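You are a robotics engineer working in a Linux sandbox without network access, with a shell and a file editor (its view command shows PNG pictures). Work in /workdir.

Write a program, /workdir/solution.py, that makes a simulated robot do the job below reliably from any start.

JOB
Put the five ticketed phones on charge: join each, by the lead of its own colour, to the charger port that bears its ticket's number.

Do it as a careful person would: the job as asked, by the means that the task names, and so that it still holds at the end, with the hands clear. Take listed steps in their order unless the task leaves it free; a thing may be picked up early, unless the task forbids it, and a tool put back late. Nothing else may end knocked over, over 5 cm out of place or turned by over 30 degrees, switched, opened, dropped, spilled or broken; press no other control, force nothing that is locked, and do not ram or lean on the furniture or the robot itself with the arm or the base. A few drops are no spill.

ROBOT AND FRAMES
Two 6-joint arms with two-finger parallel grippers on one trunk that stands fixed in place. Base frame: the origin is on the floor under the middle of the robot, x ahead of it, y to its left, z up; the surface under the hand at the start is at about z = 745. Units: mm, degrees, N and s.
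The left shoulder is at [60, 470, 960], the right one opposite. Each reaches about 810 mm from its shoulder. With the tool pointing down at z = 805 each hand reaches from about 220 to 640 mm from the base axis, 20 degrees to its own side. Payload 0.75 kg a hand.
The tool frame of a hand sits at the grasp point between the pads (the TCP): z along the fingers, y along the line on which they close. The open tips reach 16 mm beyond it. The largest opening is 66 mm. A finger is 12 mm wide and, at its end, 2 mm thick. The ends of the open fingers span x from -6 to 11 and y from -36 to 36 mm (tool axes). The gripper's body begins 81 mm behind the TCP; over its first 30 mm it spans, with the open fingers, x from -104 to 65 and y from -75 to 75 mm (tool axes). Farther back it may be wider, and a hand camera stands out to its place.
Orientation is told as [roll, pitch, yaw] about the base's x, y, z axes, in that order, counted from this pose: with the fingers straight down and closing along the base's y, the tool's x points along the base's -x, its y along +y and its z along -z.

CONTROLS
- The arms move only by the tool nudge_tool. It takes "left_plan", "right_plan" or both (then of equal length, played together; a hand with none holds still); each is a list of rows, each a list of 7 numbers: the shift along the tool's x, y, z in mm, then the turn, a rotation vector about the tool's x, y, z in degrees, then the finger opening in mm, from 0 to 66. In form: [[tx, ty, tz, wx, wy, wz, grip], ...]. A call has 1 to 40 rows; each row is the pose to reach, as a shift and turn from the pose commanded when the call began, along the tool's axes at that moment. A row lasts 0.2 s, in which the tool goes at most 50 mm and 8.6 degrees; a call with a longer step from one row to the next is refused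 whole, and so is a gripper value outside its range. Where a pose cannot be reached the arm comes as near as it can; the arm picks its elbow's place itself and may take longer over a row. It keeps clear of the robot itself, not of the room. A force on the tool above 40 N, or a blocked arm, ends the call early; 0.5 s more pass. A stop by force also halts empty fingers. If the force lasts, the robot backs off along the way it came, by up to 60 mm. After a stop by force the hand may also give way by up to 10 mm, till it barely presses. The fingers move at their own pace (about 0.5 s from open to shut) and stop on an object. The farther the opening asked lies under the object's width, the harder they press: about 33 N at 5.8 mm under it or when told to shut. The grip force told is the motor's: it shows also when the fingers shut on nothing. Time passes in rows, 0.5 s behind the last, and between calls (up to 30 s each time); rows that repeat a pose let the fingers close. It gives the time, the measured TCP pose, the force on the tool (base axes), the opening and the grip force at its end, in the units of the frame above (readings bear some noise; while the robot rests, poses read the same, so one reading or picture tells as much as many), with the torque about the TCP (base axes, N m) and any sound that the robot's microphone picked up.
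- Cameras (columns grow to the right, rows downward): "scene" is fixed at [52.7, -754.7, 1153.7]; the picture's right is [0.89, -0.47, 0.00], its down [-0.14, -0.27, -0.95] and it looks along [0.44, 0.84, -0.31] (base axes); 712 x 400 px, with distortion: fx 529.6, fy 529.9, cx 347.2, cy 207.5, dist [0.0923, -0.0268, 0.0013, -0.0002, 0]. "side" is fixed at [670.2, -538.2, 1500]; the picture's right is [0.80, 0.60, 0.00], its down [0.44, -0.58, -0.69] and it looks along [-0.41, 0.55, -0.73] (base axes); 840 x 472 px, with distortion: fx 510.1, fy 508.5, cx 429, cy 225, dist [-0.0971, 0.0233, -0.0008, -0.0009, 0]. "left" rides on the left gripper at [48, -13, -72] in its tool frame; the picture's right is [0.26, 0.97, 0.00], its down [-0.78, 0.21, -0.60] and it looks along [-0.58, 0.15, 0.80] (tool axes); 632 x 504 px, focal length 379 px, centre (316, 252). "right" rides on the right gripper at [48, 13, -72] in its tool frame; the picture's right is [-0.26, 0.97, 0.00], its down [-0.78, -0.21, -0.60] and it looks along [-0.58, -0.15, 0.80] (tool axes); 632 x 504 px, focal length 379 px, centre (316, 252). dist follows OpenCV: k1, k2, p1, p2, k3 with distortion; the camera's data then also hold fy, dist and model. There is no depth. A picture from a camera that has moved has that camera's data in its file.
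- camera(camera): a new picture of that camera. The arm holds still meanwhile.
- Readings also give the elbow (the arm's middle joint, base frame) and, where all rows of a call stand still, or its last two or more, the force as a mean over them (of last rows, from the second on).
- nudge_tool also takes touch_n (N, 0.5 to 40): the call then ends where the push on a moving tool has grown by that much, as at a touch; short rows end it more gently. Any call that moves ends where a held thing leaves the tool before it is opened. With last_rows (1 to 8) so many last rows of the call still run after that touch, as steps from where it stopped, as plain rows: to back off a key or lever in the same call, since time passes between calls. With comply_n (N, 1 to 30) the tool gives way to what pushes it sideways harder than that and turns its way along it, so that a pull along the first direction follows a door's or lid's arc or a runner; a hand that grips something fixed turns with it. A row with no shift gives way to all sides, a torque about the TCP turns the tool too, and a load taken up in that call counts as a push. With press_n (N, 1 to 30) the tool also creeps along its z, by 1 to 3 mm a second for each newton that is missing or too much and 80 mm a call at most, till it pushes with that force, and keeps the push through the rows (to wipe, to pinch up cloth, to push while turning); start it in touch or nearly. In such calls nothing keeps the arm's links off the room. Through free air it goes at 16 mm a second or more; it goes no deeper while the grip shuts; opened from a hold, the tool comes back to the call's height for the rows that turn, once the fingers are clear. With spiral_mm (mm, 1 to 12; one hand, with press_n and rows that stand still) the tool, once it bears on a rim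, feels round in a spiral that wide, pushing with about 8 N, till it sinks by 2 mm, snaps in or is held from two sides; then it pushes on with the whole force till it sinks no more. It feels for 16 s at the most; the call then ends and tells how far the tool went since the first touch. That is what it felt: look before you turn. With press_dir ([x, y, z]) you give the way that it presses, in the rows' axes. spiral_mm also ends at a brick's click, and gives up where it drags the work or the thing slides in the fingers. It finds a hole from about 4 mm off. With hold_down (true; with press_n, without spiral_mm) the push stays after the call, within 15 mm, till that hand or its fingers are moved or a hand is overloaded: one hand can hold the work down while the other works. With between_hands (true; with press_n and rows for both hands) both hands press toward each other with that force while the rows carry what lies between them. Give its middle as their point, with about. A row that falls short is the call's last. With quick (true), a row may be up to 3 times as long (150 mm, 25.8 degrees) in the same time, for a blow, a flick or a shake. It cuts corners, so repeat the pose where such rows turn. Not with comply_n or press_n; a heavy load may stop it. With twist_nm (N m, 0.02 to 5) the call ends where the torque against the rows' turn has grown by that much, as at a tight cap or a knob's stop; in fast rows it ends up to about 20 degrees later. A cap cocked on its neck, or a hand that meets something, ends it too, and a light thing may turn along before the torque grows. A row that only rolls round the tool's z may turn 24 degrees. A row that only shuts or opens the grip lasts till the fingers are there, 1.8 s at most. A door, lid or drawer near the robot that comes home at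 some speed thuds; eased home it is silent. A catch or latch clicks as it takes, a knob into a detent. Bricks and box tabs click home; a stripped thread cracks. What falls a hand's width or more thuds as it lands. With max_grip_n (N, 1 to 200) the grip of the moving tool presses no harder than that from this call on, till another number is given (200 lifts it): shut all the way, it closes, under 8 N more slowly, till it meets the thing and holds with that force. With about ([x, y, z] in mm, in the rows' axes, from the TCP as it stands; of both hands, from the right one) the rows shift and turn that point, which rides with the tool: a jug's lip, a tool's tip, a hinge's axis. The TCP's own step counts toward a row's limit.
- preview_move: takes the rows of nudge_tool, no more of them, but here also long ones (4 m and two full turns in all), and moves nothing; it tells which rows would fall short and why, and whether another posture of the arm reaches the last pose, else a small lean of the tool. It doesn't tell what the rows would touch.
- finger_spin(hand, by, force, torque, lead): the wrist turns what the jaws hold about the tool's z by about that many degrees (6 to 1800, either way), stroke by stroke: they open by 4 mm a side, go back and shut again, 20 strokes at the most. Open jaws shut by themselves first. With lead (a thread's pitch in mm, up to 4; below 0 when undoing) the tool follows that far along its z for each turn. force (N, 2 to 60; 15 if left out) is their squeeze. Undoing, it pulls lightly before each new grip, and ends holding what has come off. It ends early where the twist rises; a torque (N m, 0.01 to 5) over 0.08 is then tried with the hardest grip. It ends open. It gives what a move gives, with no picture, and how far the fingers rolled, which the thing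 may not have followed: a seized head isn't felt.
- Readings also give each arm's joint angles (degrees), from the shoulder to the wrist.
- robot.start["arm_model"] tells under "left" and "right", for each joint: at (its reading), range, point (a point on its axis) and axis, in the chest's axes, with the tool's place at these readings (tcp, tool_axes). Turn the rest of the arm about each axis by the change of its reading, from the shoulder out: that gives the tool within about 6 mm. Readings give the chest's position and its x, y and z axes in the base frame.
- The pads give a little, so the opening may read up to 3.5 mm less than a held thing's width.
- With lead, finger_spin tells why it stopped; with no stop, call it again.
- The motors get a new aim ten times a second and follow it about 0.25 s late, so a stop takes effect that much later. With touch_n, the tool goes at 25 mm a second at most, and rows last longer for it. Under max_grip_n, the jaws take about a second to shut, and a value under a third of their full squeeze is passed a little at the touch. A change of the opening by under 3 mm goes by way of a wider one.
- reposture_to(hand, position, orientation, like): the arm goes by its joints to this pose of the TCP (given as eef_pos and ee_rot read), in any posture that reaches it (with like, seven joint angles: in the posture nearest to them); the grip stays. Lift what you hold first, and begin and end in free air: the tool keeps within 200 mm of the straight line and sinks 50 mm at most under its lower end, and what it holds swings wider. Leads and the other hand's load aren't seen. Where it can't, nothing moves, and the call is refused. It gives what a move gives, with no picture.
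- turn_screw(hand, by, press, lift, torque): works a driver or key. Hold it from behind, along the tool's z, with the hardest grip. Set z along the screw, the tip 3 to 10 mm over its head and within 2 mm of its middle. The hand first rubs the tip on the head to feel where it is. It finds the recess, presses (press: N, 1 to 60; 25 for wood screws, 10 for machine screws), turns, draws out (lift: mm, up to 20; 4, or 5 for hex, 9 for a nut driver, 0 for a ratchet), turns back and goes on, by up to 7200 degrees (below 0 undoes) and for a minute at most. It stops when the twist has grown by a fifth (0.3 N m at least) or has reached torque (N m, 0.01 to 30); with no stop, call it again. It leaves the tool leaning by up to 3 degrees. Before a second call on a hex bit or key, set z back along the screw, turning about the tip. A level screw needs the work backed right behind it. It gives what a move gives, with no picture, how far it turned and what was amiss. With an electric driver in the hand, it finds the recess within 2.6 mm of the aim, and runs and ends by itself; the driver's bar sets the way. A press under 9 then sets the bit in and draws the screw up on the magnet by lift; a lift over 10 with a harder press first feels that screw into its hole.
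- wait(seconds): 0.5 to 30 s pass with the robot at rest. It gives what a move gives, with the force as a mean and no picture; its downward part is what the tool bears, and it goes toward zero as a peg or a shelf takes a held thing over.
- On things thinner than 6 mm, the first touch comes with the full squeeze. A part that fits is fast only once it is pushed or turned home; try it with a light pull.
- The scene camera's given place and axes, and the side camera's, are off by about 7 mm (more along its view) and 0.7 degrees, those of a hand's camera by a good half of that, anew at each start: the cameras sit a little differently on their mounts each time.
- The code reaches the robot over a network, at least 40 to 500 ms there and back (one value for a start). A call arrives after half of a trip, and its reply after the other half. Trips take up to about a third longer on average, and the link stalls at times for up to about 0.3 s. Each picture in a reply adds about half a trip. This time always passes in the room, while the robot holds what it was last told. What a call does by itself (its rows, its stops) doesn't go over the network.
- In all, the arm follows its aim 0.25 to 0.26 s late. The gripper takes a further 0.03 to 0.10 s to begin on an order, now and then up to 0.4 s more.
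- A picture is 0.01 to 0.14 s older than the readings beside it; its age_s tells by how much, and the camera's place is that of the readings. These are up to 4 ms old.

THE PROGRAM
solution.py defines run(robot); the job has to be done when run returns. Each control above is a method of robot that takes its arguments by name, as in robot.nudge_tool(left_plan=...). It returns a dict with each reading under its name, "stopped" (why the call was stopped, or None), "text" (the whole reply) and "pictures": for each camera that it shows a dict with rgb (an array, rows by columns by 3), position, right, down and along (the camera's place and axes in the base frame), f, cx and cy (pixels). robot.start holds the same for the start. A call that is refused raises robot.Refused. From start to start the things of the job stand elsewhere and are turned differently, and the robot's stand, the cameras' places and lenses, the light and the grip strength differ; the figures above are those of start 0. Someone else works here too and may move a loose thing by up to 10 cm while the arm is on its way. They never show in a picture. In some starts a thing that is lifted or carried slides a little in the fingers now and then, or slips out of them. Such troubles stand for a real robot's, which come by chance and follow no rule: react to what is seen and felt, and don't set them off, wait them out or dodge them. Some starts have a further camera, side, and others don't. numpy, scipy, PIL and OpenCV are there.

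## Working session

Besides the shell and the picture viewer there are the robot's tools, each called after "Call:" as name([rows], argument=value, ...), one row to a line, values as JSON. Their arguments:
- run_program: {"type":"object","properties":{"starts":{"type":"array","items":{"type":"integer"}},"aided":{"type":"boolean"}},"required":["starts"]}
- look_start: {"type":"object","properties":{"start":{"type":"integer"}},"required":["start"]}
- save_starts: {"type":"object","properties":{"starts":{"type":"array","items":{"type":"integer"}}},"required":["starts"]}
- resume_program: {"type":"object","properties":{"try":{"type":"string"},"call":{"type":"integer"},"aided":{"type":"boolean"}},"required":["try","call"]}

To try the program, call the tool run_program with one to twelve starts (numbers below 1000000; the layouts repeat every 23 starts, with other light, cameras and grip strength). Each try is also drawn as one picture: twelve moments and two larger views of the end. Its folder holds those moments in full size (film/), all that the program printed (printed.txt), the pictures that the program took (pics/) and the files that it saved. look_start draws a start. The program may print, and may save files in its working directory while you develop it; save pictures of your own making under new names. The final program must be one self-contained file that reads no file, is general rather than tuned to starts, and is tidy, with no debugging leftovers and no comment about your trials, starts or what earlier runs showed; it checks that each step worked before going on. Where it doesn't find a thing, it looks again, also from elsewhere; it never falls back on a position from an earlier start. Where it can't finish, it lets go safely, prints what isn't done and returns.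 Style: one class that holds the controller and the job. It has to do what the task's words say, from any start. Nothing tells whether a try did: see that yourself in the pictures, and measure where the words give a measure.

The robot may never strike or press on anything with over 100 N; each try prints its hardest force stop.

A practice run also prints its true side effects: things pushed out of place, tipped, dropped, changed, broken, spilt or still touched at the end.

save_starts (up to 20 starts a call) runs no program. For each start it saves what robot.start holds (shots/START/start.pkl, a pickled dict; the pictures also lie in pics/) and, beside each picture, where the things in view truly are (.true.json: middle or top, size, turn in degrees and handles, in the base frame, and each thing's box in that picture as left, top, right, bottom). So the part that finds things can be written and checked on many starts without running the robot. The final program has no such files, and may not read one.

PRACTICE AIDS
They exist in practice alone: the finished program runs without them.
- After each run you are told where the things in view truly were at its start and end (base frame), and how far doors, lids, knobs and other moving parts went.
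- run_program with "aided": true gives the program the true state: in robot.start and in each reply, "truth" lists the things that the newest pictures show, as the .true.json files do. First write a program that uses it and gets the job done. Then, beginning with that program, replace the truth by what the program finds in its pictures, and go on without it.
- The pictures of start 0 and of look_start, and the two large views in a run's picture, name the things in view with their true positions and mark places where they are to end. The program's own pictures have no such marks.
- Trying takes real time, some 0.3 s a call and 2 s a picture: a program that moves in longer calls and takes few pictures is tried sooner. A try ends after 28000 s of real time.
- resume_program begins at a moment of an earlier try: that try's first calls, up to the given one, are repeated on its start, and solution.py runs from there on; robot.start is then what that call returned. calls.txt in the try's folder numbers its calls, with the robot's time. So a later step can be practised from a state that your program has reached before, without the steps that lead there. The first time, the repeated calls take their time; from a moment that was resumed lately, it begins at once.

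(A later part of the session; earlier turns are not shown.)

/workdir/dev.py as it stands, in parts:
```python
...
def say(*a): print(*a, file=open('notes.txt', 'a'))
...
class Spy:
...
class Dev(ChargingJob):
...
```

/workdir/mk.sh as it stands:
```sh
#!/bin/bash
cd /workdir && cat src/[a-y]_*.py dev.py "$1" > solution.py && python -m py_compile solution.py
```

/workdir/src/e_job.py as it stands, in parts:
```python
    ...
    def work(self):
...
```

```bash
cd /workdir; cat src/e_job.py
```

```text
    # ------------------------------------------------------------------ looking about

    def survey(self):
        """Finds the rack with both hands, reads the tickets and notes where the plugs lie."""
        views = []
        for arm in self.arms:
            self.sight_fingers(arm)
        for aside in ((0, 0, 0), (-40, 50, 40), (20, -30, -30)):
            for arm in self.arms:
                seen = []
                for place, pitch in (((400, 130, 960), -25), ((380, 20, 930), -10), ((400, 260, 930), -15)):
                    self.travel(arm, self.from_base(arm, np.add(place, aside) * (1, arm.side, 1), pitch=pitch))
                    seen.append(self.look(arm))
                for y in (0, 150, 260) if arm.side > 0 else (-175, -290, -360):
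                    goal = hand_pose(np.add((-160, y, 150), aside), pitch=-5)
                    if any(view.rack_points for view in seen) and self.ease(arm, goal):
                        self.travel(arm, goal)
                        seen.append(self.look(arm))
                arm.located = arm.located or sum(view.rack_points > 0 for view in seen) >= 3
                views += [view for view in seen if view.rack_points]
            if all(arm.located for arm in self.arms) and self.read_tickets(views):
                break
        else:
            raise RuntimeError("the charger and the tickets could not be made out")
        for view in views:
            self.chart(view)
        for plug in self.plugs:
            fits = [fit for view in views if (fit := self.spot_plug(view, plug))]
            support = [sum(other.merit for other in fits if apart(other.pose, fit.pose) < 10) for fit in fits]
            if fits:
                self.note(plug, fits[np.argmax(support)])
        for plug in self.plugs:
            plug.side = 1 if plug.pose[1, 3] > plug.partner.pose[1, 3] else -1

    @staticmethod
    def note(plug, fit):
        plug.pose, plug.size, plug.seen = fit.pose, fit.size, True

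    def nearer_arms(self, y):
        """Both arms; first the one on whose side a place lies."""
        return sorted(self.arms, key=lambda arm: -arm.side * (y + arm.state[RACK][1]))

    def look_down(self, place, height, arms):
        """Looks down on a place of the table with the first hand that gets there; None if neither does."""
        for aside, arm in itertools.product((0, 45, 90), arms):
            goal = hand_pose((min(place[0] + 24 - height / 3, -55), place[1] + aside * arm.side, height))
            if self.ease(arm, goal) > 10:
                self.travel(arm, goal, grip=66)
                view = self.look(arm)
                self.chart(view)
                return view
        return None

    def find(self, plug):
        """Finds a plug from close above; looks all over the table if it is not where it was."""
        last, least = middle_of(plug.pose)[:2], max(0.62 - 0.03 * plug.setbacks, 0.48)
        others = itertools.product((-80, -200), np.arange(-440, 441, 160) + self.random.uniform(-40, 40))
        others = sorted(others, key=lambda place: np.hypot(*(place - last)))
        if plug.partner.seated:
            others = [place for place in others if abs(place[1] - plug.partner.hole) < 450]
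        for place, height in [(last, NEAR_LOOK), (last, WIDE_LOOK), *((place, WIDE_LOOK) for place in others)]:
            for _ in range(3):
                between = abs(place[1] + self.arms[0].state[RACK][1]) < 70
                view = self.look_down(place, height, self.nearer_arms(plug.hole if between else place[1]))
                fit = view and self.spot_plug(view, plug, least)
                if not fit:
                    break
                if height == NEAR_LOOK and np.hypot(*(middle_of(fit.pose)[:2] - place)) < 35:
                    return self.note(plug, fit)
                place, height = middle_of(fit.pose)[:2], NEAR_LOOK
        raise RuntimeError("it was not found")

    # ------------------------------------------------------------------ planning

    def working_order(self):
        """The plugs, lead by lead, so that few come to lie under other leads.

        A lead twists where one end is carried past the other, and would roll a loose plug over; so that is left
        for its second end.
        """
        def covers(lead, plug):
            y, (low, high) = plug.pose[1, 3], sorted(end.hole for end in lead.plugs)
            return (low < y < high) + 1.5 * max(0, 1 - min(abs(y - low), abs(y - high)) / 60)

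        def hindrance(leads):
            return sum(sum(covers(lead, plug) for lead in leads[:rank]) ** 2
                       for rank, later in enumerate(leads) for plug in later.plugs)

        def strain(plug):
            span = plug.side * (plug.hole - plug.partner.pose[1, 3])
            return max(30 - span, span / 100)

        leads = min(itertools.permutations(self.leads), key=hindrance)
        return [plug for lead in leads for plug in sorted(lead.plugs, key=strain)]

    def clutter(self, lead, place, width, opening):
        """How much of the room that the open fingers need round a part of a lead is taken up by other things."""
        x, y = np.meshgrid(np.arange(-8, 8.1), np.arange(-opening / 2 - 3, opening / 2 + 3.1))
        labels = sample(self.table, cells(carry(place, np.dstack([x, y, 0 * x]))), UNSEEN)
        others = (labels < FREE) & ((labels != lead.number) | (np.abs(y) > width / 2 + 2.5))
        return others.mean() + 0.1 * np.mean(labels == UNSEEN)

    def trace_cable(self, plug):
        """Poses along the cable behind a lying plug, where the map shows it."""
        place, across, found = level(plug.pose) @ frame(shift=(-plug.size.body[0] - 3, 0, 0)), np.arange(-6, 6.1), []
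        place[2, 3] = CABLE
        for _ in range(13):
            place = nudged(place, (0, 0, 0, -5, 0, 0))
            own = sample(self.table, cells(carry(place, [[(0, y, 0) for y in across]])), UNSEEN)[0] == plug.lead.number
            if 3 <= own.sum() <= 9:
                aside = across[own].mean()
                place = nudged(place, (0, 0, -aside / 9, 0, aside, 0))
                found.append(place)
        return found

    def grips(self, plug):
        """Ways to take a lying plug by its body, or else by its cable; the best come first."""
        lying, (_, width, height), found = level(plug.pose), plug.size.body, []
        lying[2, 3] = height / 2
        leans = {-33: 0, -25: 0.2, -18: 0.5, 0: 0.6} if lies_flat(plug.size) else {0: 0, -18: 1.5, -33: 2}
        for behind, spare in itertools.product((12.5, 16, 9.5, 19, 6, 22), (14, 8)):
            cost = 40 * self.clutter(plug.lead, lying @ frame(shift=(-behind, 0, 0)), width, width + spare)
            cost += abs(behind - 13) / 8 + 0.3 * (spare < 10)
            for lean, reverse in [*((lean, False) for lean in leans), (0, True)]:
                found.append(SimpleNamespace(pose=grip_on(height, lean, behind, reverse), opening=width + spare,
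                                             cost=cost + leans[lean] + reverse, on_body=True,
                                             plugs_in=lies_flat(plug.size) and lean < 0 and 9 < behind < 20))
        for place in self.trace_cable(plug):
            cost = 1 + 40 * self.clutter(plug.lead, place, 2 * CABLE, 15) + apart(place, lying) / 40
            for lean, reverse in ((0, False), (-25, False), (0, True)):
                found.append(SimpleNamespace(pose=inverse(lying) @ place @ grip_on(2 * CABLE, lean, 0, reverse), opening=15,
                                             cost=cost + reverse - lean / 50, on_body=False, plugs_in=False))
        for grip in found:
            grip.cost += min(plug.setbacks, 4) * 0.5 * self.random.random()
        found = [grip for grip in found if clears_rack(lying @ grip.pose, grip.opening)]
        return lying, sorted(found, key=lambda grip: grip.cost)

    def plan_leg(self, plug):
        """The hand and the grip with which to take a plug, and whether they can plug it in as well."""
        (lying, grips), best = self.grips(plug), None
        for grip in grips:
            for rank, arm in enumerate(self.nearer_arms(plug.hole)):
                home = seat_of(plug, -plug.size.nose[0] - 3) @ grip.pose
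                direct = grip.plugs_in and self.spare_reach(arm, home) > 6 * rank * (1 + plug.setbacks)
                detour = 3 + 1.5 * rank
                if best and grip.cost + (0 if direct else detour) >= best.cost:
                    continue
                taking = self.ease(arm, lying @ grip.pose)
                if taking > 8:
                    plugging = direct and self.ease(arm, home)
                    cost = grip.cost + max(0, 20 - taking) / 15
                    cost += max(0, 20 - plugging) / 8 + 0.2 * rank if plugging > 8 else detour
                    if best is None or cost < best.cost:
                        best = SimpleNamespace(arm=arm, grip=grip, direct=plugging > 8, cost=cost)
        if best is None:
            raise RuntimeError("no hand reaches it")
        return best

    def free_spot(self, arm, plug, held_at):
        """A clear place where this hand can lay a plug down, if can be within reach of the hand that plugs it in."""
        clear = np.uint8((self.table == FREE) | (self.table == plug.lead.number))
        for other in self.plugs:
            if other is not plug:
                pose, tail = seat_of(other) if other.seated else other.pose, 90 if other is plug.partner else 45
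                cv2.line(clear, *np.int32(cells(carry(pose, [(5, 0, 0), (-tail, 0, 0)]))), 0, 34 if other.seated else 16)
        room = cv2.distanceTransform(clear, cv2.DIST_L2, 3)
        anchor = (seat_of(plug.partner) if plug.partner.seated else plug.partner.pose)[:2, 3]
        x, y, turn = np.array(list(itertools.product(range(-220, -29, 10), range(-400, 401, 10), (0, -15, 15)))).T
        spots = np.tile(np.eye(4), (len(x), 1, 1))
        splay = np.clip((y - anchor[1]) / 8, -35, 35)
        spots[:, :3, :3] = Rotation.from_euler("z", (splay + turn)[:, None], degrees=True).as_matrix()
        spots[:, :3, 3] = np.c_[x, y, 0 * x + plug.size.body[2] / 2]
        outline = np.array([(along, side, 0, 1) for along, width in ((-36, 0), (-24, 6), (-12, 8), (0, 8), (6, 0))
                            for side in (-width, width)])
        clearance = sample(room, cells((spots @ outline.T).transpose(0, 2, 1))).min(1)
        taker, usual = self.nearer_arms(plug.hole)[0], grip_on(plug.size.body[2], -33, 12.5)
        spare = np.min([self.spare_reach(taker, spots @ frame((0, 0, doubt * DEG)) @ usual) for doubt in (-20, 20)], 0)
        costs = np.abs(turn) / 8 + np.abs(y - plug.pose[1, 3]) / 60 + np.abs(x + 110) / 60 - np.minimum(clearance, 20)
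        costs += np.maximum(0, 10 - spare) / 5 + np.maximum(0, 45 - plug.side * (y - anchor[1])) / 3
        costs += np.maximum(0, np.hypot(x - anchor[0], y - anchor[1]) - SLACK_SPAN) / 5
        tippings = [np.eye(4)]
        if not lies_flat(plug.size) and abs(held_at[0, 2]) < 0.1:
            tippings.insert(0, frame((TOPPLING * (-1) ** plug.toppled, 0, 0)))
        for tipping in tippings:
            costs_here = costs + 1000 * (self.spare_reach(arm, spots @ tipping @ held_at) < 5)
            for index in np.argsort(costs_here)[:400:1 if len(tippings) == 1 else 3]:
                goal = spots[index] @ tipping @ held_at
                if clears_rack(goal, 30) and self.ease(arm, goal) > 10:
                    return spots[index] @ tipping
        raise RuntimeError("there is no room to lay it down")

    # ------------------------------------------------------------------ handling a plug

    def approach(self, arm, plug, grip):
        """Brings the open fingers above a lying plug and looks whether it is still there; gives the pose to grip at."""
        def gripping():
            return shifted(level(plug.pose), (0, 0, plug.size.body[2] / 2 - plug.pose[2, 3])) @ grip.pose

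        self.travel(arm, shifted(gripping() @ frame(shift=(8, 0, 0)), (0, 0, 30)), grip=grip.opening + 10)
        view = self.look(arm)
        self.chart(view)
        fit = self.spot_plug(view, plug)
        spine = sample(view.table, cells(carry(plug.pose, [[(x, 0, 0) for x in range(-21, 0, 2)]])), UNSEEN)
        if fit and fit.quality > 0.65 and apart(fit.pose, plug.pose) < 8 and fit.pose[:3, 0] @ plug.pose[:3, 0] > 0.95:
            plug.pose = fit.pose if grip.on_body else plug.pose
        elif np.mean(spine == FREE) > 0.35:
            raise RuntimeError("it no longer lies where it lay")
        return gripping()

    def pick(self, arm, plug, grip):
        """Takes a lying plug, draws it back from under whatever lies across it, and lifts it."""
        goal, tips = self.approach(arm, plug, grip), np.array([4, 0, 16])
        self.move(arm, shifted(goal, (0, 0, 11)), stride=8, grip=grip.opening)
        for height, tolerance in ((8, (2, 1.2, 3)), (0, (2, 2, 1))):
            place = carry(goal, tips) + (0, 0, height)
            for _ in range(3):
                miss = (carry(self.tool(arm), tips) - place) @ plug.pose[:3, :3]
                if np.all(np.abs(miss) < tolerance) or arm.force[2] > 6:
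                    break
                self.trim(arm, tips, place)
        if (carry(self.tool(arm), tips) - carry(goal, tips))[2] > 3.5:
            raise RuntimeError("the fingers came down on something")
        self.set_grip(arm, 0)
        self.judge_width(arm, plug, grip)
        arm.held, plug.in_hand, plug.on_body = plug, inverse(grip.pose), grip.on_body
        here = self.tool(arm)
        back = here[:3, 0] * (1, 1, 0) * np.sign(-grip.pose[0, 0])
        back = unit(back) * (back[0] < 0.3) * (25 if grip.on_body else 15 - grip.pose[0, 3])
        self.move(arm, shifted(here, back * 0.25 + (0, 0, 5)), shifted(here, back * 0.9 + (0, 0, 14)),
                  shifted(here, back + (0, 0, 45)), stride=10)

    @staticmethod
    def judge_width(arm, plug, grip):
        """Tells by the opening of the shut fingers what they hold, and on which side the plug lay."""
        width = arm.width + PAD_GIVE
        if not grip.on_body and 1.4 * CABLE < width < 2.2 * SLEEVE:
            return
        for size in (PLUGS[plug.kind], on_edge(PLUGS[plug.kind])):
            if grip.on_body and abs(width - size.body[1]) < 1.3:
                plug.size = size
                return
        if not plug.partner.seated and abs(width - PLUGS[plug.partner.kind].body[1]) < 1:
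            plug.pose, plug.partner.pose = plug.partner.pose, plug.pose
        elif width < 2 * SLEEVE:
            plug.mistakes.append(plug.pose)
        raise RuntimeError("the fingers did not close on it alone")

    def check_hold(self, arm):
        """Looks how the plug sits between the fingers."""
        if abs(arm.width + PAD_GIVE - arm.held.size.body[1]) > 1.5 or not self.sight_held_plug(arm, self.look(arm)):
            raise RuntimeError("it is not held as it should be")

    def lay_down(self, arm):
        """Lays the held plug on a clear place; one that lay on its narrow side is tipped over."""
        plug = arm.held
        spot = self.free_spot(arm, plug, inverse(plug.in_hand))
        goal = spot @ inverse(plug.in_hand)
        body = carry(spot, corners((0,), *plug.size.body[1:]))
        lowest = min(body[:, 2].min() - 0.5, carry(goal, finger_points(arm.width + 12))[:, 2].min() - 1.5)
        self.travel(arm, shifted(goal, (0, 0, 14 - lowest)))
        self.move(arm, shifted(goal, (0, 0, -lowest)), stride=4)
        plug.pose, plug.size, plug.toppled = level(spot), PLUGS[plug.kind], plug.toppled + (not lies_flat(plug.size))
        plug.seen, plug.mistakes = False, []
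        self.let_go(arm)

    def let_go(self, arm, spare=12):
        self.set_grip(arm, min(arm.width + spare, 66))
        arm.held, here = None, self.tool(arm)
        self.move(arm, shifted(here, (0, 0, 14) - here[:3, 2] * 8), shifted(here, (0, 0, 25) - here[:3, 2] * 40), stride=10)

    def nose(self, arm):
        """Where the tip of the held plug's nose is."""
        return carry(self.tool(arm), nose_tip(arm.held))

    def line_up(self, arm, mouth, gaps):
        """Brings the tip of the plug's nose before a place at the mouth of its hole, in ever shorter steps."""
        plug = arm.held
        for gap in gaps:
            self.move(arm, seat_of(plug, gap) @ inverse(plug.in_hand), stride=6)
            self.check_hold(arm)
        grip = inverse(plug.in_hand)
        if not 0.15 < grip[0, 2] < 0.8 or carry(grip, FINGERTIP)[:, 0].max() > -2:
            raise RuntimeError("it has shifted too far in the fingers")
        for _ in range(8):
            at = self.nose(arm)
            if at[0] > -3.5 and np.abs(at[1:] - mouth).max() < 0.6:
                break
            self.trim(arm, nose_tip(plug), (min(0.5 * at[0], -2), *mouth))

    def feed(self, arm, mouth):
        """Feeds the nose forward in short steps and pushes the harder, the more it is held up; True if it snaps in.

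        Each joint is sent beyond its place by what it yields under the push, so that the push stays straight.
        """
        wrist, way, drift = arm.command[3:], np.zeros(3), np.zeros(3)
        push, depth, inside, self.snapped = 0.0, -np.inf, False, False
        for count in range(36):
            at, shift = self.leverage(arm, nose_tip(arm.held))
            if not inside and at[0] > ENTERED:
                inside, mouth = True, at[1:]
            gained, depth = at[0] - depth, at[0]
            if gained < 0.4:
                push += 2.5 if inside else 2 if depth > -1.5 else 0.7
            if self.snapped or push > np.interp(depth, (0, ENTERED), (PUSH_FEELING, PUSH_HOME)) or np.linalg.norm(arm.force) > 30:
                break
            miss = mouth - at[1:]
            if inside:
                miss -= np.clip(miss, -0.4, 0.4)
            step = np.linalg.solve(shift[:, :3], np.r_[1.0, miss])
            way = np.where(np.abs(step) > SMALLEST_STEP, np.sign(step), way)
            drift += np.linalg.solve(shift[:, :3], np.r_[0, miss]) * 0.8 * (count > 0)
            sag, friction = self.softness(arm, arm.joints)
            command = np.r_[(arm.joints + sag)[:3] + step + drift + way * (friction[:3] - 0.08 * DEG), wrist]
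            self.send(arm, [command + push * shift[0] / STIFFNESS])
        slack = np.r_[(arm.joints + self.softness(arm, arm.joints)[0])[:3], wrist]
        self.send(arm, [(arm.command + slack) / 2, slack])
        return self.snapped and depth > ENTERED

    def plug_in(self, arm):
        plug = arm.held
        self.travel(arm, shifted(seat_of(plug, 28) @ inverse(plug.in_hand), (0, 0, 15)))
        for attempt, aside in enumerate(FEELING):
            mouth = np.add((plug.hole, HOLE_HEIGHT), aside)
            self.line_up(arm, mouth, (13,) if attempt else (24, 13))
            plug.seated = self.feed(arm, mouth)
            if not plug.seated:
                self.check_hold(arm)
                plug.seated = self.nose(arm)[0] > plug.size.nose[0] - 1
            if plug.seated:
                return self.let_go(arm, 8 if plug.kind == "large" else 16)
        raise RuntimeError("it did not go into its hole")

    def advance(self, plug):
        """Takes a plug into its hole, or else to a place from where that can be done."""
        self.find(plug)
        leg = self.plan_leg(plug)
        arms = sorted(self.arms, key=lambda arm: arm is not leg.arm)
        if leg.grip.cost > 2:
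            self.look_down(carry(plug.pose, (-65, 0, 0)), NEAR_LOOK, arms)
            leg = self.plan_leg(plug)
        if not leg.direct:
            self.look_down((-130, self.free_spot(leg.arm, plug, leg.grip.pose)[1, 3]), WIDE_LOOK, arms)
        self.pick(leg.arm, plug, leg.grip)
        if leg.direct and lies_flat(plug.size):
            self.check_hold(leg.arm)
            self.plug_in(leg.arm)
        else:
            self.lay_down(leg.arm)

    def recover(self, arm):
        """Brings a hand that was at work back to a safe state, empty and above the table."""
        plug, here = arm.held, self.tool(arm)
        if plug:
            plug.pose, plug.seen = frame(shift=(min(here[0, 3], -20), here[1, 3], 0)), False
            if arm.width > CABLE and not (plug.kind == "small" and self.nose(arm)[0] > 1.5):
                try:
                    self.move(arm, shifted(here, (-15, 0, 0)), stride=5)
                    return self.lay_down(arm)
                except (RuntimeError, self.robot.Refused):
                    pass
        if plug or here[2, 3] < TRAVEL_HEIGHT - 15:
            self.let_go(arm, 8)

    # ------------------------------------------------------------------ the job

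    def inspect(self):
        """Looks at every plug that is taken to be in its hole; those that are not seen there count as loose."""
        doubtful = {plug.hole for plug in self.plugs if plug.seated}
        for back, height, pitch in ((-70, 150, -5), (-60, 115, -5), (-85, 105, -20)):
            for hole in sorted(doubtful):
                arm, goal = self.nearer_arms(hole)[0], hand_pose((back, hole, height), pitch=pitch)
                if hole in doubtful and self.ease(arm, goal):
                    self.travel(arm, goal, grip=66)
                    view = self.look(arm)
                    self.chart(view)
                    doubtful -= {plug.hole for plug in self.plugs if self.seen_in_hole(view, plug)}
        for plug in self.plugs:
            if plug.hole in doubtful:
                plug.seated, plug.seen, plug.pose = False, False, frame(shift=(-30, plug.hole, 0))

    def try_plug(self, plug):
        for _ in range(TURNS_PER_ROUND):
            if plug.seated:
                break
            try:
                self.advance(plug)
            except (RuntimeError, self.robot.Refused) as trouble:
                print(f"Setback with the {plug.kind} plug for bay {plug.lead.number + 1}: {trouble}")
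                plug.setbacks += 1
                for arm in self.arms:
                    self.recover(arm)

    def work(self):
        try:
            self.survey()
            order = self.working_order()
            for _ in range(ROUNDS):
                for plug in order:
                    self.try_plug(plug)
                self.inspect()
                if all(plug.seated for plug in order):
                    break
        except (RuntimeError, self.robot.Refused) as trouble:
            print("Given up:", trouble)
        for arm in self.arms:
            self.park(arm)
        for plug in self.plugs:
            if not plug.seated:
                print(f"Not done: the {plug.kind} plug for bay {plug.lead.number + 1} is not plugged in.")
```

```bash
cd /workdir; cat > xa.py <<'EOF'
def run(robot):
    Dev.limit = 1400
    try: Dev(Spy(robot)).work()
    except TimeoutError: say('TIMEOUT')
    except Exception: say(traceback.format_exc()); raise
    say('END')
EOF
./mk.sh xa.py; ls runs; du -sh runs; df -h /workdir | tail -1
```

```text
003_start7
004_start0
005_start2
005_start4
006_start2
007_start2
008_start2
009_start2
010_start2
010_start30
010_start9
011_start2
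012_start2
013_start0
013_start1
013_start10
013_start2
014_start0
014_start2
015_start0
015_start1
015_start10
015_start2
015_start7
015_start9
1.4G	runs
/dev/vda        252G  2.9G   79G   4% /
```

Call:
run_program(starts=[0,1,2,4,7,9,10,3], aided=true)

```text
start 0: the program ran to its end; ended at 1403 s after 759 calls; force stops 0; side effects: none; picture: runs/016_start0/film.png
truly, at the start (base frame, mm): red lead middle [299.0, -27.0, 747.0]; large red plug middle [420.0, 20.0, 749.0], turned -80.0 degrees; small red plug middle [428.0, -31.0, 749.0], turned -80.0 degrees; yellow lead middle [336.0, -199.0, 749.0]; large yellow plug middle [461.0, -238.0, 749.0], turned -116.0 degrees; small yellow plug middle [433.0, -282.0, 749.0], turned -114.0 degrees; blue lead middle [279.0, 167.0, 748.0]; large blue plug middle [371.0, 258.0, 749.0], turned -57.0 degrees; small blue plug middle [396.0, 218.0, 749.0], turned -56.0 degrees; green lead middle [341.0, 134.0, 748.0]; large green plug middle [469.0, 158.0, 749.0], turned -86.0 degrees; small green plug middle [466.0, 106.0, 749.0], turned -94.0 degrees; purple lead middle [292.0, -162.0, 748.0]; large purple plug middle [406.0, -96.0, 749.0], turned -71.0 degrees; small purple plug middle [415.0, -140.0, 749.0], turned -71.0 degrees; yellow phone middle [600.0, 135.0, 785.0], turned -90.0 degrees
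truly, at the end (base frame, mm): red lead middle [416.0, 91.0, 773.0]; large red plug middle [515.0, -25.0, 784.0], turned -95.0 degrees; small red plug middle [516.0, 225.0, 785.0], turned -86.0 degrees; yellow lead middle [440.0, -63.0, 765.0]; large yellow plug middle [516.0, 66.0, 785.0], turned -85.0 degrees; small yellow plug middle [427.0, 4.0, 751.0], turned -169.0 degrees; blue lead middle [443.0, -17.0, 771.0]; large blue plug middle [515.0, -57.0, 785.0], turned -90.0 degrees; small blue plug middle [516.0, -124.0, 785.0], turned -89.0 degrees; green lead middle [460.0, -210.0, 779.0]; large green plug middle [461.0, -31.0, 752.0], turned -46.0 degrees; small green plug middle [515.0, -216.0, 785.0], turned -86.0 degrees; purple lead middle [445.0, -141.0, 762.0]; large purple plug middle [516.0, 4.0, 785.0], turned -88.0 degrees; small purple plug middle [515.0, -304.0, 784.0], turned -95.0 degrees; stained battery middle [390.0, -530.0, 761.0], turned -90.0 degrees
Setback with the small plug for bay 3: it was not found
Setback with the small plug for bay 3: it was not found
Setback with the small plug for bay 3: it was not found
Setback with the small plug for bay 3: the fingers did not close on it alone
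Setback with the large plug for bay 2: it was not found
Setback with the large plug for bay 2: it was not found

start 1: the program ran to its end; ended at 1104 s after 646 calls; force stops 0; side effects: none; picture: runs/016_start1/film.png
truly, at the start (base frame, mm): red lead middle [340.0, 1.0, 748.0]; large red plug middle [438.0, 86.0, 749.0], turned -64.0 degrees; small red plug middle [462.0, 40.0, 749.0], turned -61.0 degrees; yellow lead middle [309.0, -254.0, 747.0]; large yellow plug middle [422.0, -191.0, 749.0], turned -73.0 degrees; small yellow plug middle [437.0, -241.0, 749.0], turned -73.0 degrees; blue lead middle [301.0, 286.0, 747.0]; large blue plug middle [409.0, 358.0, 749.0], turned -67.0 degrees; small blue plug middle [429.0, 310.0, 749.0], turned -67.0 degrees; green lead middle [334.0, 186.0, 747.0]; large green plug middle [464.0, 200.0, 749.0], turned -96.0 degrees; small green plug middle [456.0, 148.0, 749.0], turned -97.0 degrees; purple lead middle [339.0, 24.0, 749.0]; large purple plug middle [461.0, -15.0, 750.0], turned -122.0 degrees; small purple plug middle [436.0, -64.0, 749.0], turned -118.0 degrees; blue phone middle [600.0, -25.0, 785.0], turned -90.0 degrees
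truly, at the end (base frame, mm): red lead middle [443.0, 169.0, 767.0]; large red plug middle [516.0, 75.0, 785.0], turned -95.0 degrees; small red plug middle [516.0, 323.0, 785.0], turned -82.0 degrees; yellow lead middle [398.0, 200.0, 764.0]; large yellow plug middle [516.0, 167.0, 785.0], turned -91.0 degrees; small yellow plug middle [516.0, 235.0, 785.0], turned -89.0 degrees; blue lead middle [393.0, 23.0, 763.0]; large blue plug middle [516.0, 43.0, 785.0], turned -90.0 degrees; small blue plug middle [516.0, -25.0, 785.0], turned -91.0 degrees; green lead middle [411.0, 10.0, 757.0]; large green plug middle [516.0, 135.0, 784.0], turned -88.0 degrees; small green plug middle [516.0, -115.0, 785.0], turned -91.0 degrees; purple lead middle [439.0, -19.0, 770.0]; large purple plug middle [516.0, 105.0, 785.0], turned -90.0 degrees; small purple plug middle [515.0, -203.0, 784.0], turned -95.0 degrees; stained battery middle [390.0, -430.0, 761.0], turned -90.0 degrees
Setback with the small plug for bay 3: the fingers came down on something
Setback with the small plug for bay 3: the right hand cannot reach that far
Setback with the small plug for bay 3: the right hand cannot reach that far

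start 2: the program ran to its end; ended at 1302 s after 715 calls; force stops 0; side effects: none; picture: runs/016_start2/film.png
truly, at the start (base frame, mm): red lead middle [301.0, -35.0, 749.0]; large red plug middle [400.0, 25.0, 749.0], turned -77.0 degrees; small red plug middle [440.0, -19.0, 749.0], turned -80.0 degrees; yellow lead middle [359.0, -283.0, 747.0]; large yellow plug middle [483.0, -245.0, 749.0], turned -85.0 degrees; small yellow plug middle [488.0, -297.0, 749.0], turned -85.0 degrees; blue lead middle [299.0, 313.0, 747.0]; large blue plug middle [427.0, 292.0, 749.0], turned -111.0 degrees; small blue plug middle [408.0, 243.0, 749.0], turned -111.0 degrees; green lead middle [302.0, 144.0, 747.0]; large green plug middle [419.0, 198.0, 749.0], turned -77.0 degrees; small green plug middle [430.0, 148.0, 749.0], turned -77.0 degrees; purple lead middle [314.0, -67.0, 747.0]; large purple plug middle [443.0, -75.0, 749.0], turned -101.0 degrees; small purple plug middle [429.0, -125.0, 749.0], turned -107.0 degrees; blue phone middle [600.0, -75.0, 785.0], turned -90.0 degrees
truly, at the end (base frame, mm): red lead middle [431.0, 136.0, 766.0]; large red plug middle [516.0, 24.0, 785.0], turned -93.0 degrees; small red plug middle [516.0, 273.0, 785.0], turned -86.0 degrees; yellow lead middle [411.0, 107.0, 769.0]; large yellow plug middle [516.0, 117.0, 785.0], turned -90.0 degrees; small yellow plug middle [516.0, 185.0, 785.0], turned -89.0 degrees; blue lead middle [393.0, -46.0, 759.0]; large blue plug middle [515.0, -8.0, 784.0], turned -86.0 degrees; small blue plug middle [516.0, -74.0, 784.0], turned -90.0 degrees; green lead middle [429.0, -1.0, 768.0]; large green plug middle [515.0, 86.0, 785.0], turned -91.0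 degrees; small green plug middle [515.0, -165.0, 785.0], turned -91.0 degrees; purple lead middle [419.0, -101.0, 763.0]; large purple plug middle [515.0, 54.0, 785.0], turned -89.0 degrees; small purple plug middle [516.0, -254.0, 785.0], turned -92.0 degrees; stained battery middle [390.0, -480.0, 761.0], turned -90.0 degrees
Setback with the small plug for bay 2: the fingers came down on something
Setback with the large plug for bay 4: the left hand cannot reach that far
Setback with the large plug for bay 4: the left hand cannot reach that far

start 4: the program ran to its end; ended at 1409 s after 718 calls; force stops 0; side effects: none; picture: runs/016_start4/film.png
truly, at the start (base frame, mm): red lead middle [290.0, -80.0, 749.0]; large red plug middle [390.0, 10.0, 749.0], turned -64.0 degrees; small red plug middle [409.0, -47.0, 749.0], turned -54.0 degrees; yellow lead middle [324.0, -335.0, 747.0]; large yellow plug middle [444.0, -285.0, 749.0], turned -79.0 degrees; small yellow plug middle [453.0, -336.0, 749.0], turned -79.0 degrees; blue lead middle [295.0, 267.0, 748.0]; large blue plug middle [422.0, 253.0, 749.0], turned -104.0 degrees; small blue plug middle [409.0, 203.0, 749.0], turned -111.0 degrees; green lead middle [355.0, 180.0, 748.0]; large green plug middle [475.0, 159.0, 749.0], turned -115.0 degrees; small green plug middle [468.0, 107.0, 749.0], turned -107.0 degrees; purple lead middle [271.0, -103.0, 748.0]; large purple plug middle [400.0, -118.0, 750.0], turned -105.0 degrees; small purple plug middle [383.0, -165.0, 749.0], turned -106.0 degrees; yellow phone middle [600.0, 135.0, 785.0], turned -90.0 degrees
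truly, at the end (base frame, mm): red lead middle [448.0, 76.0, 767.0]; large red plug middle [515.0, -26.0, 784.0], turned -92.0 degrees; small red plug middle [516.0, 222.0, 785.0], turned -82.0 degrees; yellow lead middle [382.0, 143.0, 755.0]; large yellow plug middle [348.0, 18.0, 750.0], turned 160.0 degrees; small yellow plug middle [516.0, 134.0, 785.0], turned -90.0 degrees; blue lead middle [370.0, -3.0, 773.0]; large blue plug middle [515.0, -56.0, 785.0], turned -92.0 degrees; small blue plug middle [456.0, 57.0, 753.0], turned -93.0 degrees; green lead middle [423.0, -60.0, 758.0]; large green plug middle [515.0, 36.0, 785.0], turned -90.0 degrees; small green plug middle [515.0, -215.0, 785.0], turned -91.0 degrees; purple lead middle [453.0, -115.0, 767.0]; large purple plug middle [516.0, 5.0, 785.0], turned -92.0 degrees; small purple plug middle [516.0, -304.0, 784.0], turned 86.0 degrees; red phone middle [600.0, 225.0, 785.0], turned -90.0 degrees
Setback with the large plug for bay 4: the left hand cannot reach that far
Setback with the large plug for bay 1: the fingers came down on something
Setback with the small plug for bay 3: it was not found
Setback with the small plug for bay 3: it was not found
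Setback with the small plug for bay 3: it was not found
Setback with the small plug for bay 3: it was not found
Setback with the small plug for bay 3: the fingers did not close on it alone
Setback with the small plug for bay 3: the fingers did not close on it alone
Setback with the small plug for bay 3: the fingers did not close on it alone

start 7: the program ran to its end; ended at 338 s after 171 calls; force stops 0; side effects: none; picture: runs/016_start7/film.png
truly, at the start (base frame, mm): red lead middle [295.0, 2.0, 747.0]; large red plug middle [413.0, 55.0, 749.0], turned -77.0 degrees; small red plug middle [424.0, 5.0, 749.0], turned -77.0 degrees; yellow lead middle [332.0, -226.0, 747.0]; large yellow plug middle [460.0, -210.0, 749.0], turned -94.0 degrees; small yellow plug middle [456.0, -262.0, 749.0], turned -94.0 degrees; blue lead middle [358.0, 253.0, 747.0]; large blue plug middle [458.0, 342.0, 749.0], turned -59.0 degrees; small blue plug middle [475.0, 293.0, 749.0], turned -62.0 degrees; green lead middle [354.0, 210.0, 749.0]; large green plug middle [483.0, 233.0, 749.0], turned -93.0 degrees; small green plug middle [478.0, 181.0, 749.0], turned -94.0 degrees; purple lead middle [358.0, -67.0, 747.0]; large purple plug middle [480.0, -24.0, 749.0], turned -82.0 degrees; small purple plug middle [487.0, -75.0, 749.0], turned -82.0 degrees; blue phone middle [600.0, -75.0, 785.0], turned -90.0 degrees
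truly, at the end (base frame, mm): red lead middle [413.0, 143.0, 773.0]; large red plug middle [516.0, 24.0, 785.0], turned -91.0 degrees; small red plug middle [516.0, 274.0, 784.0], turned -86.0 degrees; yellow lead middle [332.0, -226.0, 747.0]; large yellow plug middle [460.0, -210.0, 749.0], turned -94.0 degrees; small yellow plug middle [456.0, -262.0, 749.0], turned -94.0 degrees; blue lead middle [358.0, 253.0, 747.0]; large blue plug middle [458.0, 342.0, 749.0], turned -59.0 degrees; small blue plug middle [475.0, 293.0, 749.0], turned -62.0 degrees; green lead middle [348.0, 170.0, 750.0]; large green plug middle [483.0, 233.0, 749.0], turned -92.0 degrees; small green plug middle [380.0, 2.0, 749.0], turned -150.0 degrees; purple lead middle [358.0, -67.0, 747.0]; large purple plug middle [480.0, -24.0, 749.0], turned -82.0 degrees; small purple plug middle [487.0, -75.0, 749.0], turned -82.0 degrees; stained battery middle [390.0, -480.0, 761.0], turned -90.0 degrees
Setback with the small plug for bay 2: the fingers came down on something
Given up: the right hand cannot reach that far
Not done: the large plug for bay 1 is not plugged in.
Not done: the small plug for bay 1 is not plugged in.
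Not done: the large plug for bay 2 is not plugged in.
Not done: the small plug for bay 2 is not plugged in.
Not done: the large plug for bay 3 is not plugged in.
Not done: the small plug for bay 3 is not plugged in.
Not done: the large plug for bay 4 is not plugged in.
Not done: the small plug for bay 4 is not plugged in.

start 9: the program ran to its end; ended at 1453 s after 814 calls; force stops 0; side effects: none; picture: runs/016_start9/film.png
truly, at the start (base frame, mm): red lead middle [289.0, -2.0, 747.0]; large red plug middle [387.0, 82.0, 749.0], turned -61.0 degrees; small red plug middle [412.0, 37.0, 749.0], turned -61.0 degrees; yellow lead middle [360.0, -269.0, 747.0]; large yellow plug middle [479.0, -218.0, 749.0], turned -78.0 degrees; small yellow plug middle [489.0, -269.0, 749.0], turned -78.0 degrees; blue lead middle [268.0, 272.0, 747.0]; large blue plug middle [397.0, 289.0, 749.0], turned -94.0 degrees; small blue plug middle [392.0, 237.0, 749.0], turned -94.0 degrees; green lead middle [338.0, 160.0, 747.0]; large green plug middle [465.0, 185.0, 749.0], turned -91.0 degrees; small green plug middle [464.0, 133.0, 749.0], turned -91.0 degrees; purple lead middle [349.0, -46.0, 747.0]; large purple plug middle [463.0, 23.0, 749.0], turned -94.0 degrees; small purple plug middle [460.0, -29.0, 749.0], turned -94.0 degrees; green phone middle [600.0, -165.0, 785.0], turned -90.0 degrees
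truly, at the end (base frame, mm): red lead middle [450.0, 292.0, 767.0]; large red plug middle [513.0, 169.0, 751.0], turned -160.0 degrees; small red plug middle [516.0, 274.0, 784.0], turned -89.0 degrees; yellow lead middle [408.0, -46.0, 761.0]; large yellow plug middle [516.0, 116.0, 785.0], turned -87.0 degrees; small yellow plug middle [470.0, -241.0, 749.0], turned -143.0 degrees; blue lead middle [391.0, -39.0, 764.0]; large blue plug middle [516.0, -7.0, 785.0], turned -89.0 degrees; small blue plug middle [515.0, -76.0, 784.0], turned -90.0 degrees; green lead middle [405.0, -37.0, 764.0]; large green plug middle [515.0, 86.0, 785.0], turned -89.0 degrees; small green plug middle [516.0, -164.0, 785.0], turned -93.0 degrees; purple lead middle [421.0, -106.0, 767.0]; large purple plug middle [516.0, 55.0, 785.0], turned -90.0 degrees; small purple plug middle [516.0, -254.0, 785.0], turned -92.0 degrees; blue phone middle [599.0, -75.0, 785.0], turned -90.0 degrees
Setback with the small plug for bay 4: the fingers did not close on it alone
Setback with the small plug for bay 4: the fingers did not close on it alone
Setback with the small plug for bay 4: the fingers did not close on it alone
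Setback with the small plug for bay 4: the fingers did not close on it alone
Setback with the small plug for bay 4: the fingers did not close on it alone
Setback with the small plug for bay 4: it was not found
Setback with the small plug for bay 4: it was not found
Setback with the large plug for bay 5: no hand reaches it
Setback with the large plug for bay 5: no hand reaches it
Setback with the large plug for bay 5: no hand reaches it
Setback with the large plug for bay 5: no hand reaches it
Setback with the large plug for bay 5: no hand reaches it
Setback with the large plug for bay 5: no hand reaches it
Setback with the large plug for bay 5: no hand reaches it
Setback with the small plug for bay 4: it was not found
Setback with the small plug for bay 4: it was not found
Setback with the small plug for bay 4: it was not found
Setback with the small plug for bay 4: it was not found
Setback with the small plug for bay 4: it was not found
Setback with the small plug for bay 4: it was not found
Setback with the small plug for bay 4: it was not found

start 10: the program ran to its end; ended at 819 s after 495 calls; force stops 0; side effects: none; picture: runs/016_start10/film.png
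truly, at the start (base frame, mm): red lead middle [299.0, 95.0, 747.0]; large red plug middle [385.0, 192.0, 749.0], turned -53.0 degrees; small red plug middle [416.0, 150.0, 749.0], turned -53.0 degrees; yellow lead middle [348.0, -207.0, 747.0]; large yellow plug middle [465.0, -151.0, 749.0], turned -76.0 degrees; small yellow plug middle [477.0, -201.0, 749.0], turned -76.0 degrees; blue lead middle [335.0, 452.0, 747.0]; large blue plug middle [462.0, 424.0, 749.0], turned -114.0 degrees; small blue plug middle [440.0, 377.0, 749.0], turned -114.0 degrees; green lead middle [341.0, 333.0, 747.0]; large green plug middle [467.0, 304.0, 749.0], turned -115.0 degrees; small green plug middle [445.0, 257.0, 749.0], turned -115.0 degrees; purple lead middle [314.0, -69.0, 747.0]; large purple plug middle [424.0, -1.0, 749.0], turned -70.0 degrees; small purple plug middle [442.0, -50.0, 749.0], turned -70.0 degrees; blue phone middle [600.0, 25.0, 785.0], turned -90.0 degrees
truly, at the end (base frame, mm): red lead middle [425.0, 239.0, 769.0]; large red plug middle [516.0, 125.0, 785.0], turned -94.0 degrees; small red plug middle [515.0, 371.0, 785.0], turned -75.0 degrees; yellow lead middle [428.0, 182.0, 779.0]; large yellow plug middle [516.0, 217.0, 785.0], turned -89.0 degrees; small yellow plug middle [516.0, 284.0, 785.0], turned -86.0 degrees; blue lead middle [392.0, 55.0, 763.0]; large blue plug middle [516.0, 93.0, 785.0], turned -90.0 degrees; small blue plug middle [516.0, 24.0, 785.0], turned -90.0 degrees; green lead middle [426.0, 91.0, 770.0]; large green plug middle [515.0, 186.0, 785.0], turned -90.0 degrees; small green plug middle [516.0, -65.0, 785.0], turned -92.0 degrees; purple lead middle [419.0, 11.0, 773.0]; large purple plug middle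 [516.0, 155.0, 785.0], turned -89.0 degrees; small purple plug middle [516.0, -154.0, 785.0], turned -92.0 degrees; stained battery middle [390.0, -380.0, 761.0], turned -90.0 degrees
Setback with the small plug for bay 2: the right hand cannot reach that far
Setback with the small plug for bay 4: the right hand was stopped: stopped in row 1 (right hand): the held thing left the tool; the commanded pose is now the measured one

start 3: the program ran to its end; ended at 1411 s after 798 calls; force stops 0; side effects: none; picture: runs/016_start3/film.png
truly, at the start (base frame, mm): red lead middle [337.0, 97.0, 747.0]; large red plug middle [461.0, 129.0, 749.0], turned -87.0 degrees; small red plug middle [464.0, 77.0, 749.0], turned -87.0 degrees; yellow lead middle [289.0, -178.0, 747.0]; large yellow plug middle [410.0, -132.0, 749.0], turned -81.0 degrees; small yellow plug middle [419.0, -183.0, 749.0], turned -81.0 degrees; blue lead middle [341.0, 259.0, 748.0]; large blue plug middle [439.0, 340.0, 749.0], turned -70.0 degrees; small blue plug middle [468.0, 293.0, 749.0], turned -61.0 degrees; green lead middle [297.0, 283.0, 748.0]; large green plug middle [417.0, 237.0, 750.0], turned -125.0 degrees; small green plug middle [389.0, 193.0, 749.0], turned -120.0 degrees; purple lead middle [312.0, -71.0, 747.0]; large purple plug middle [437.0, -39.0, 749.0], turned -87.0 degrees; small purple plug middle [439.0, -91.0, 749.0], turned -87.0 degrees; blue phone middle [600.0, -25.0, 785.0], turned -90.0 degrees
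truly, at the end (base frame, mm): red lead middle [441.0, 347.0, 767.0]; large red plug middle [513.0, 238.0, 750.0], turned -156.0 degrees; small red plug middle [516.0, 325.0, 785.0], turned -90.0 degrees; yellow lead middle [399.0, 212.0, 767.0]; large yellow plug middle [516.0, 167.0, 786.0], turned -89.0 degrees; small yellow plug middle [515.0, 234.0, 786.0], turned -87.0 degrees; blue lead middle [355.0, 70.0, 756.0]; large blue plug middle [515.0, 43.0, 785.0], turned -90.0 degrees; small blue plug middle [421.0, 38.0, 752.0], turned -71.0 degrees; green lead middle [293.0, 103.0, 750.0]; large green plug middle [249.0, 0.0, 750.0], turned -178.0 degrees; small green plug middle [227.0, 4.0, 751.0], turned 160.0 degrees; purple lead middle [419.0, -51.0, 764.0]; large purple plug middle [516.0, 105.0, 786.0], turned -88.0 degrees; small purple plug middle [516.0, -204.0, 784.0], turned -93.0 degrees; blue phone middle [600.0, -25.0, 785.0], turned -90.0 degrees
Setback with the small plug for bay 3: the fingers did not close on it alone
Setback with the small plug for bay 3: the fingers did not close on it alone
Setback with the small plug for bay 3: the fingers did not close on it alone
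Setback with the small plug for bay 3: the fingers did not close on it alone
Setback with the small plug for bay 3: the fingers did not close on it alone
Setback with the small plug for bay 3: the fingers did not close on it alone
Setback with the small plug for bay 2: it was not found
Setback with the small plug for bay 2: it was not found
Setback with the small plug for bay 2: it no longer lies where it lay
Setback with the small plug for bay 2: it was not found
Setback with the small plug for bay 2: it was not found
Setback with the small plug for bay 2: it was not found
Setback with the large plug for bay 2: it was not found
Setback with the large plug for bay 2: the fingers came down on something
Setback with the large plug for bay 2: the fingers came down on something
Setback with the large plug for bay 2: the fingers came down on something
Setback with the large plug for bay 2: the fingers came down on something
Setback with the large plug for bay 2: the fingers came down on something
Setback with the large plug for bay 2: the fingers came down on something
Setback with the small plug for bay 3: the fingers did not close on it alone
```

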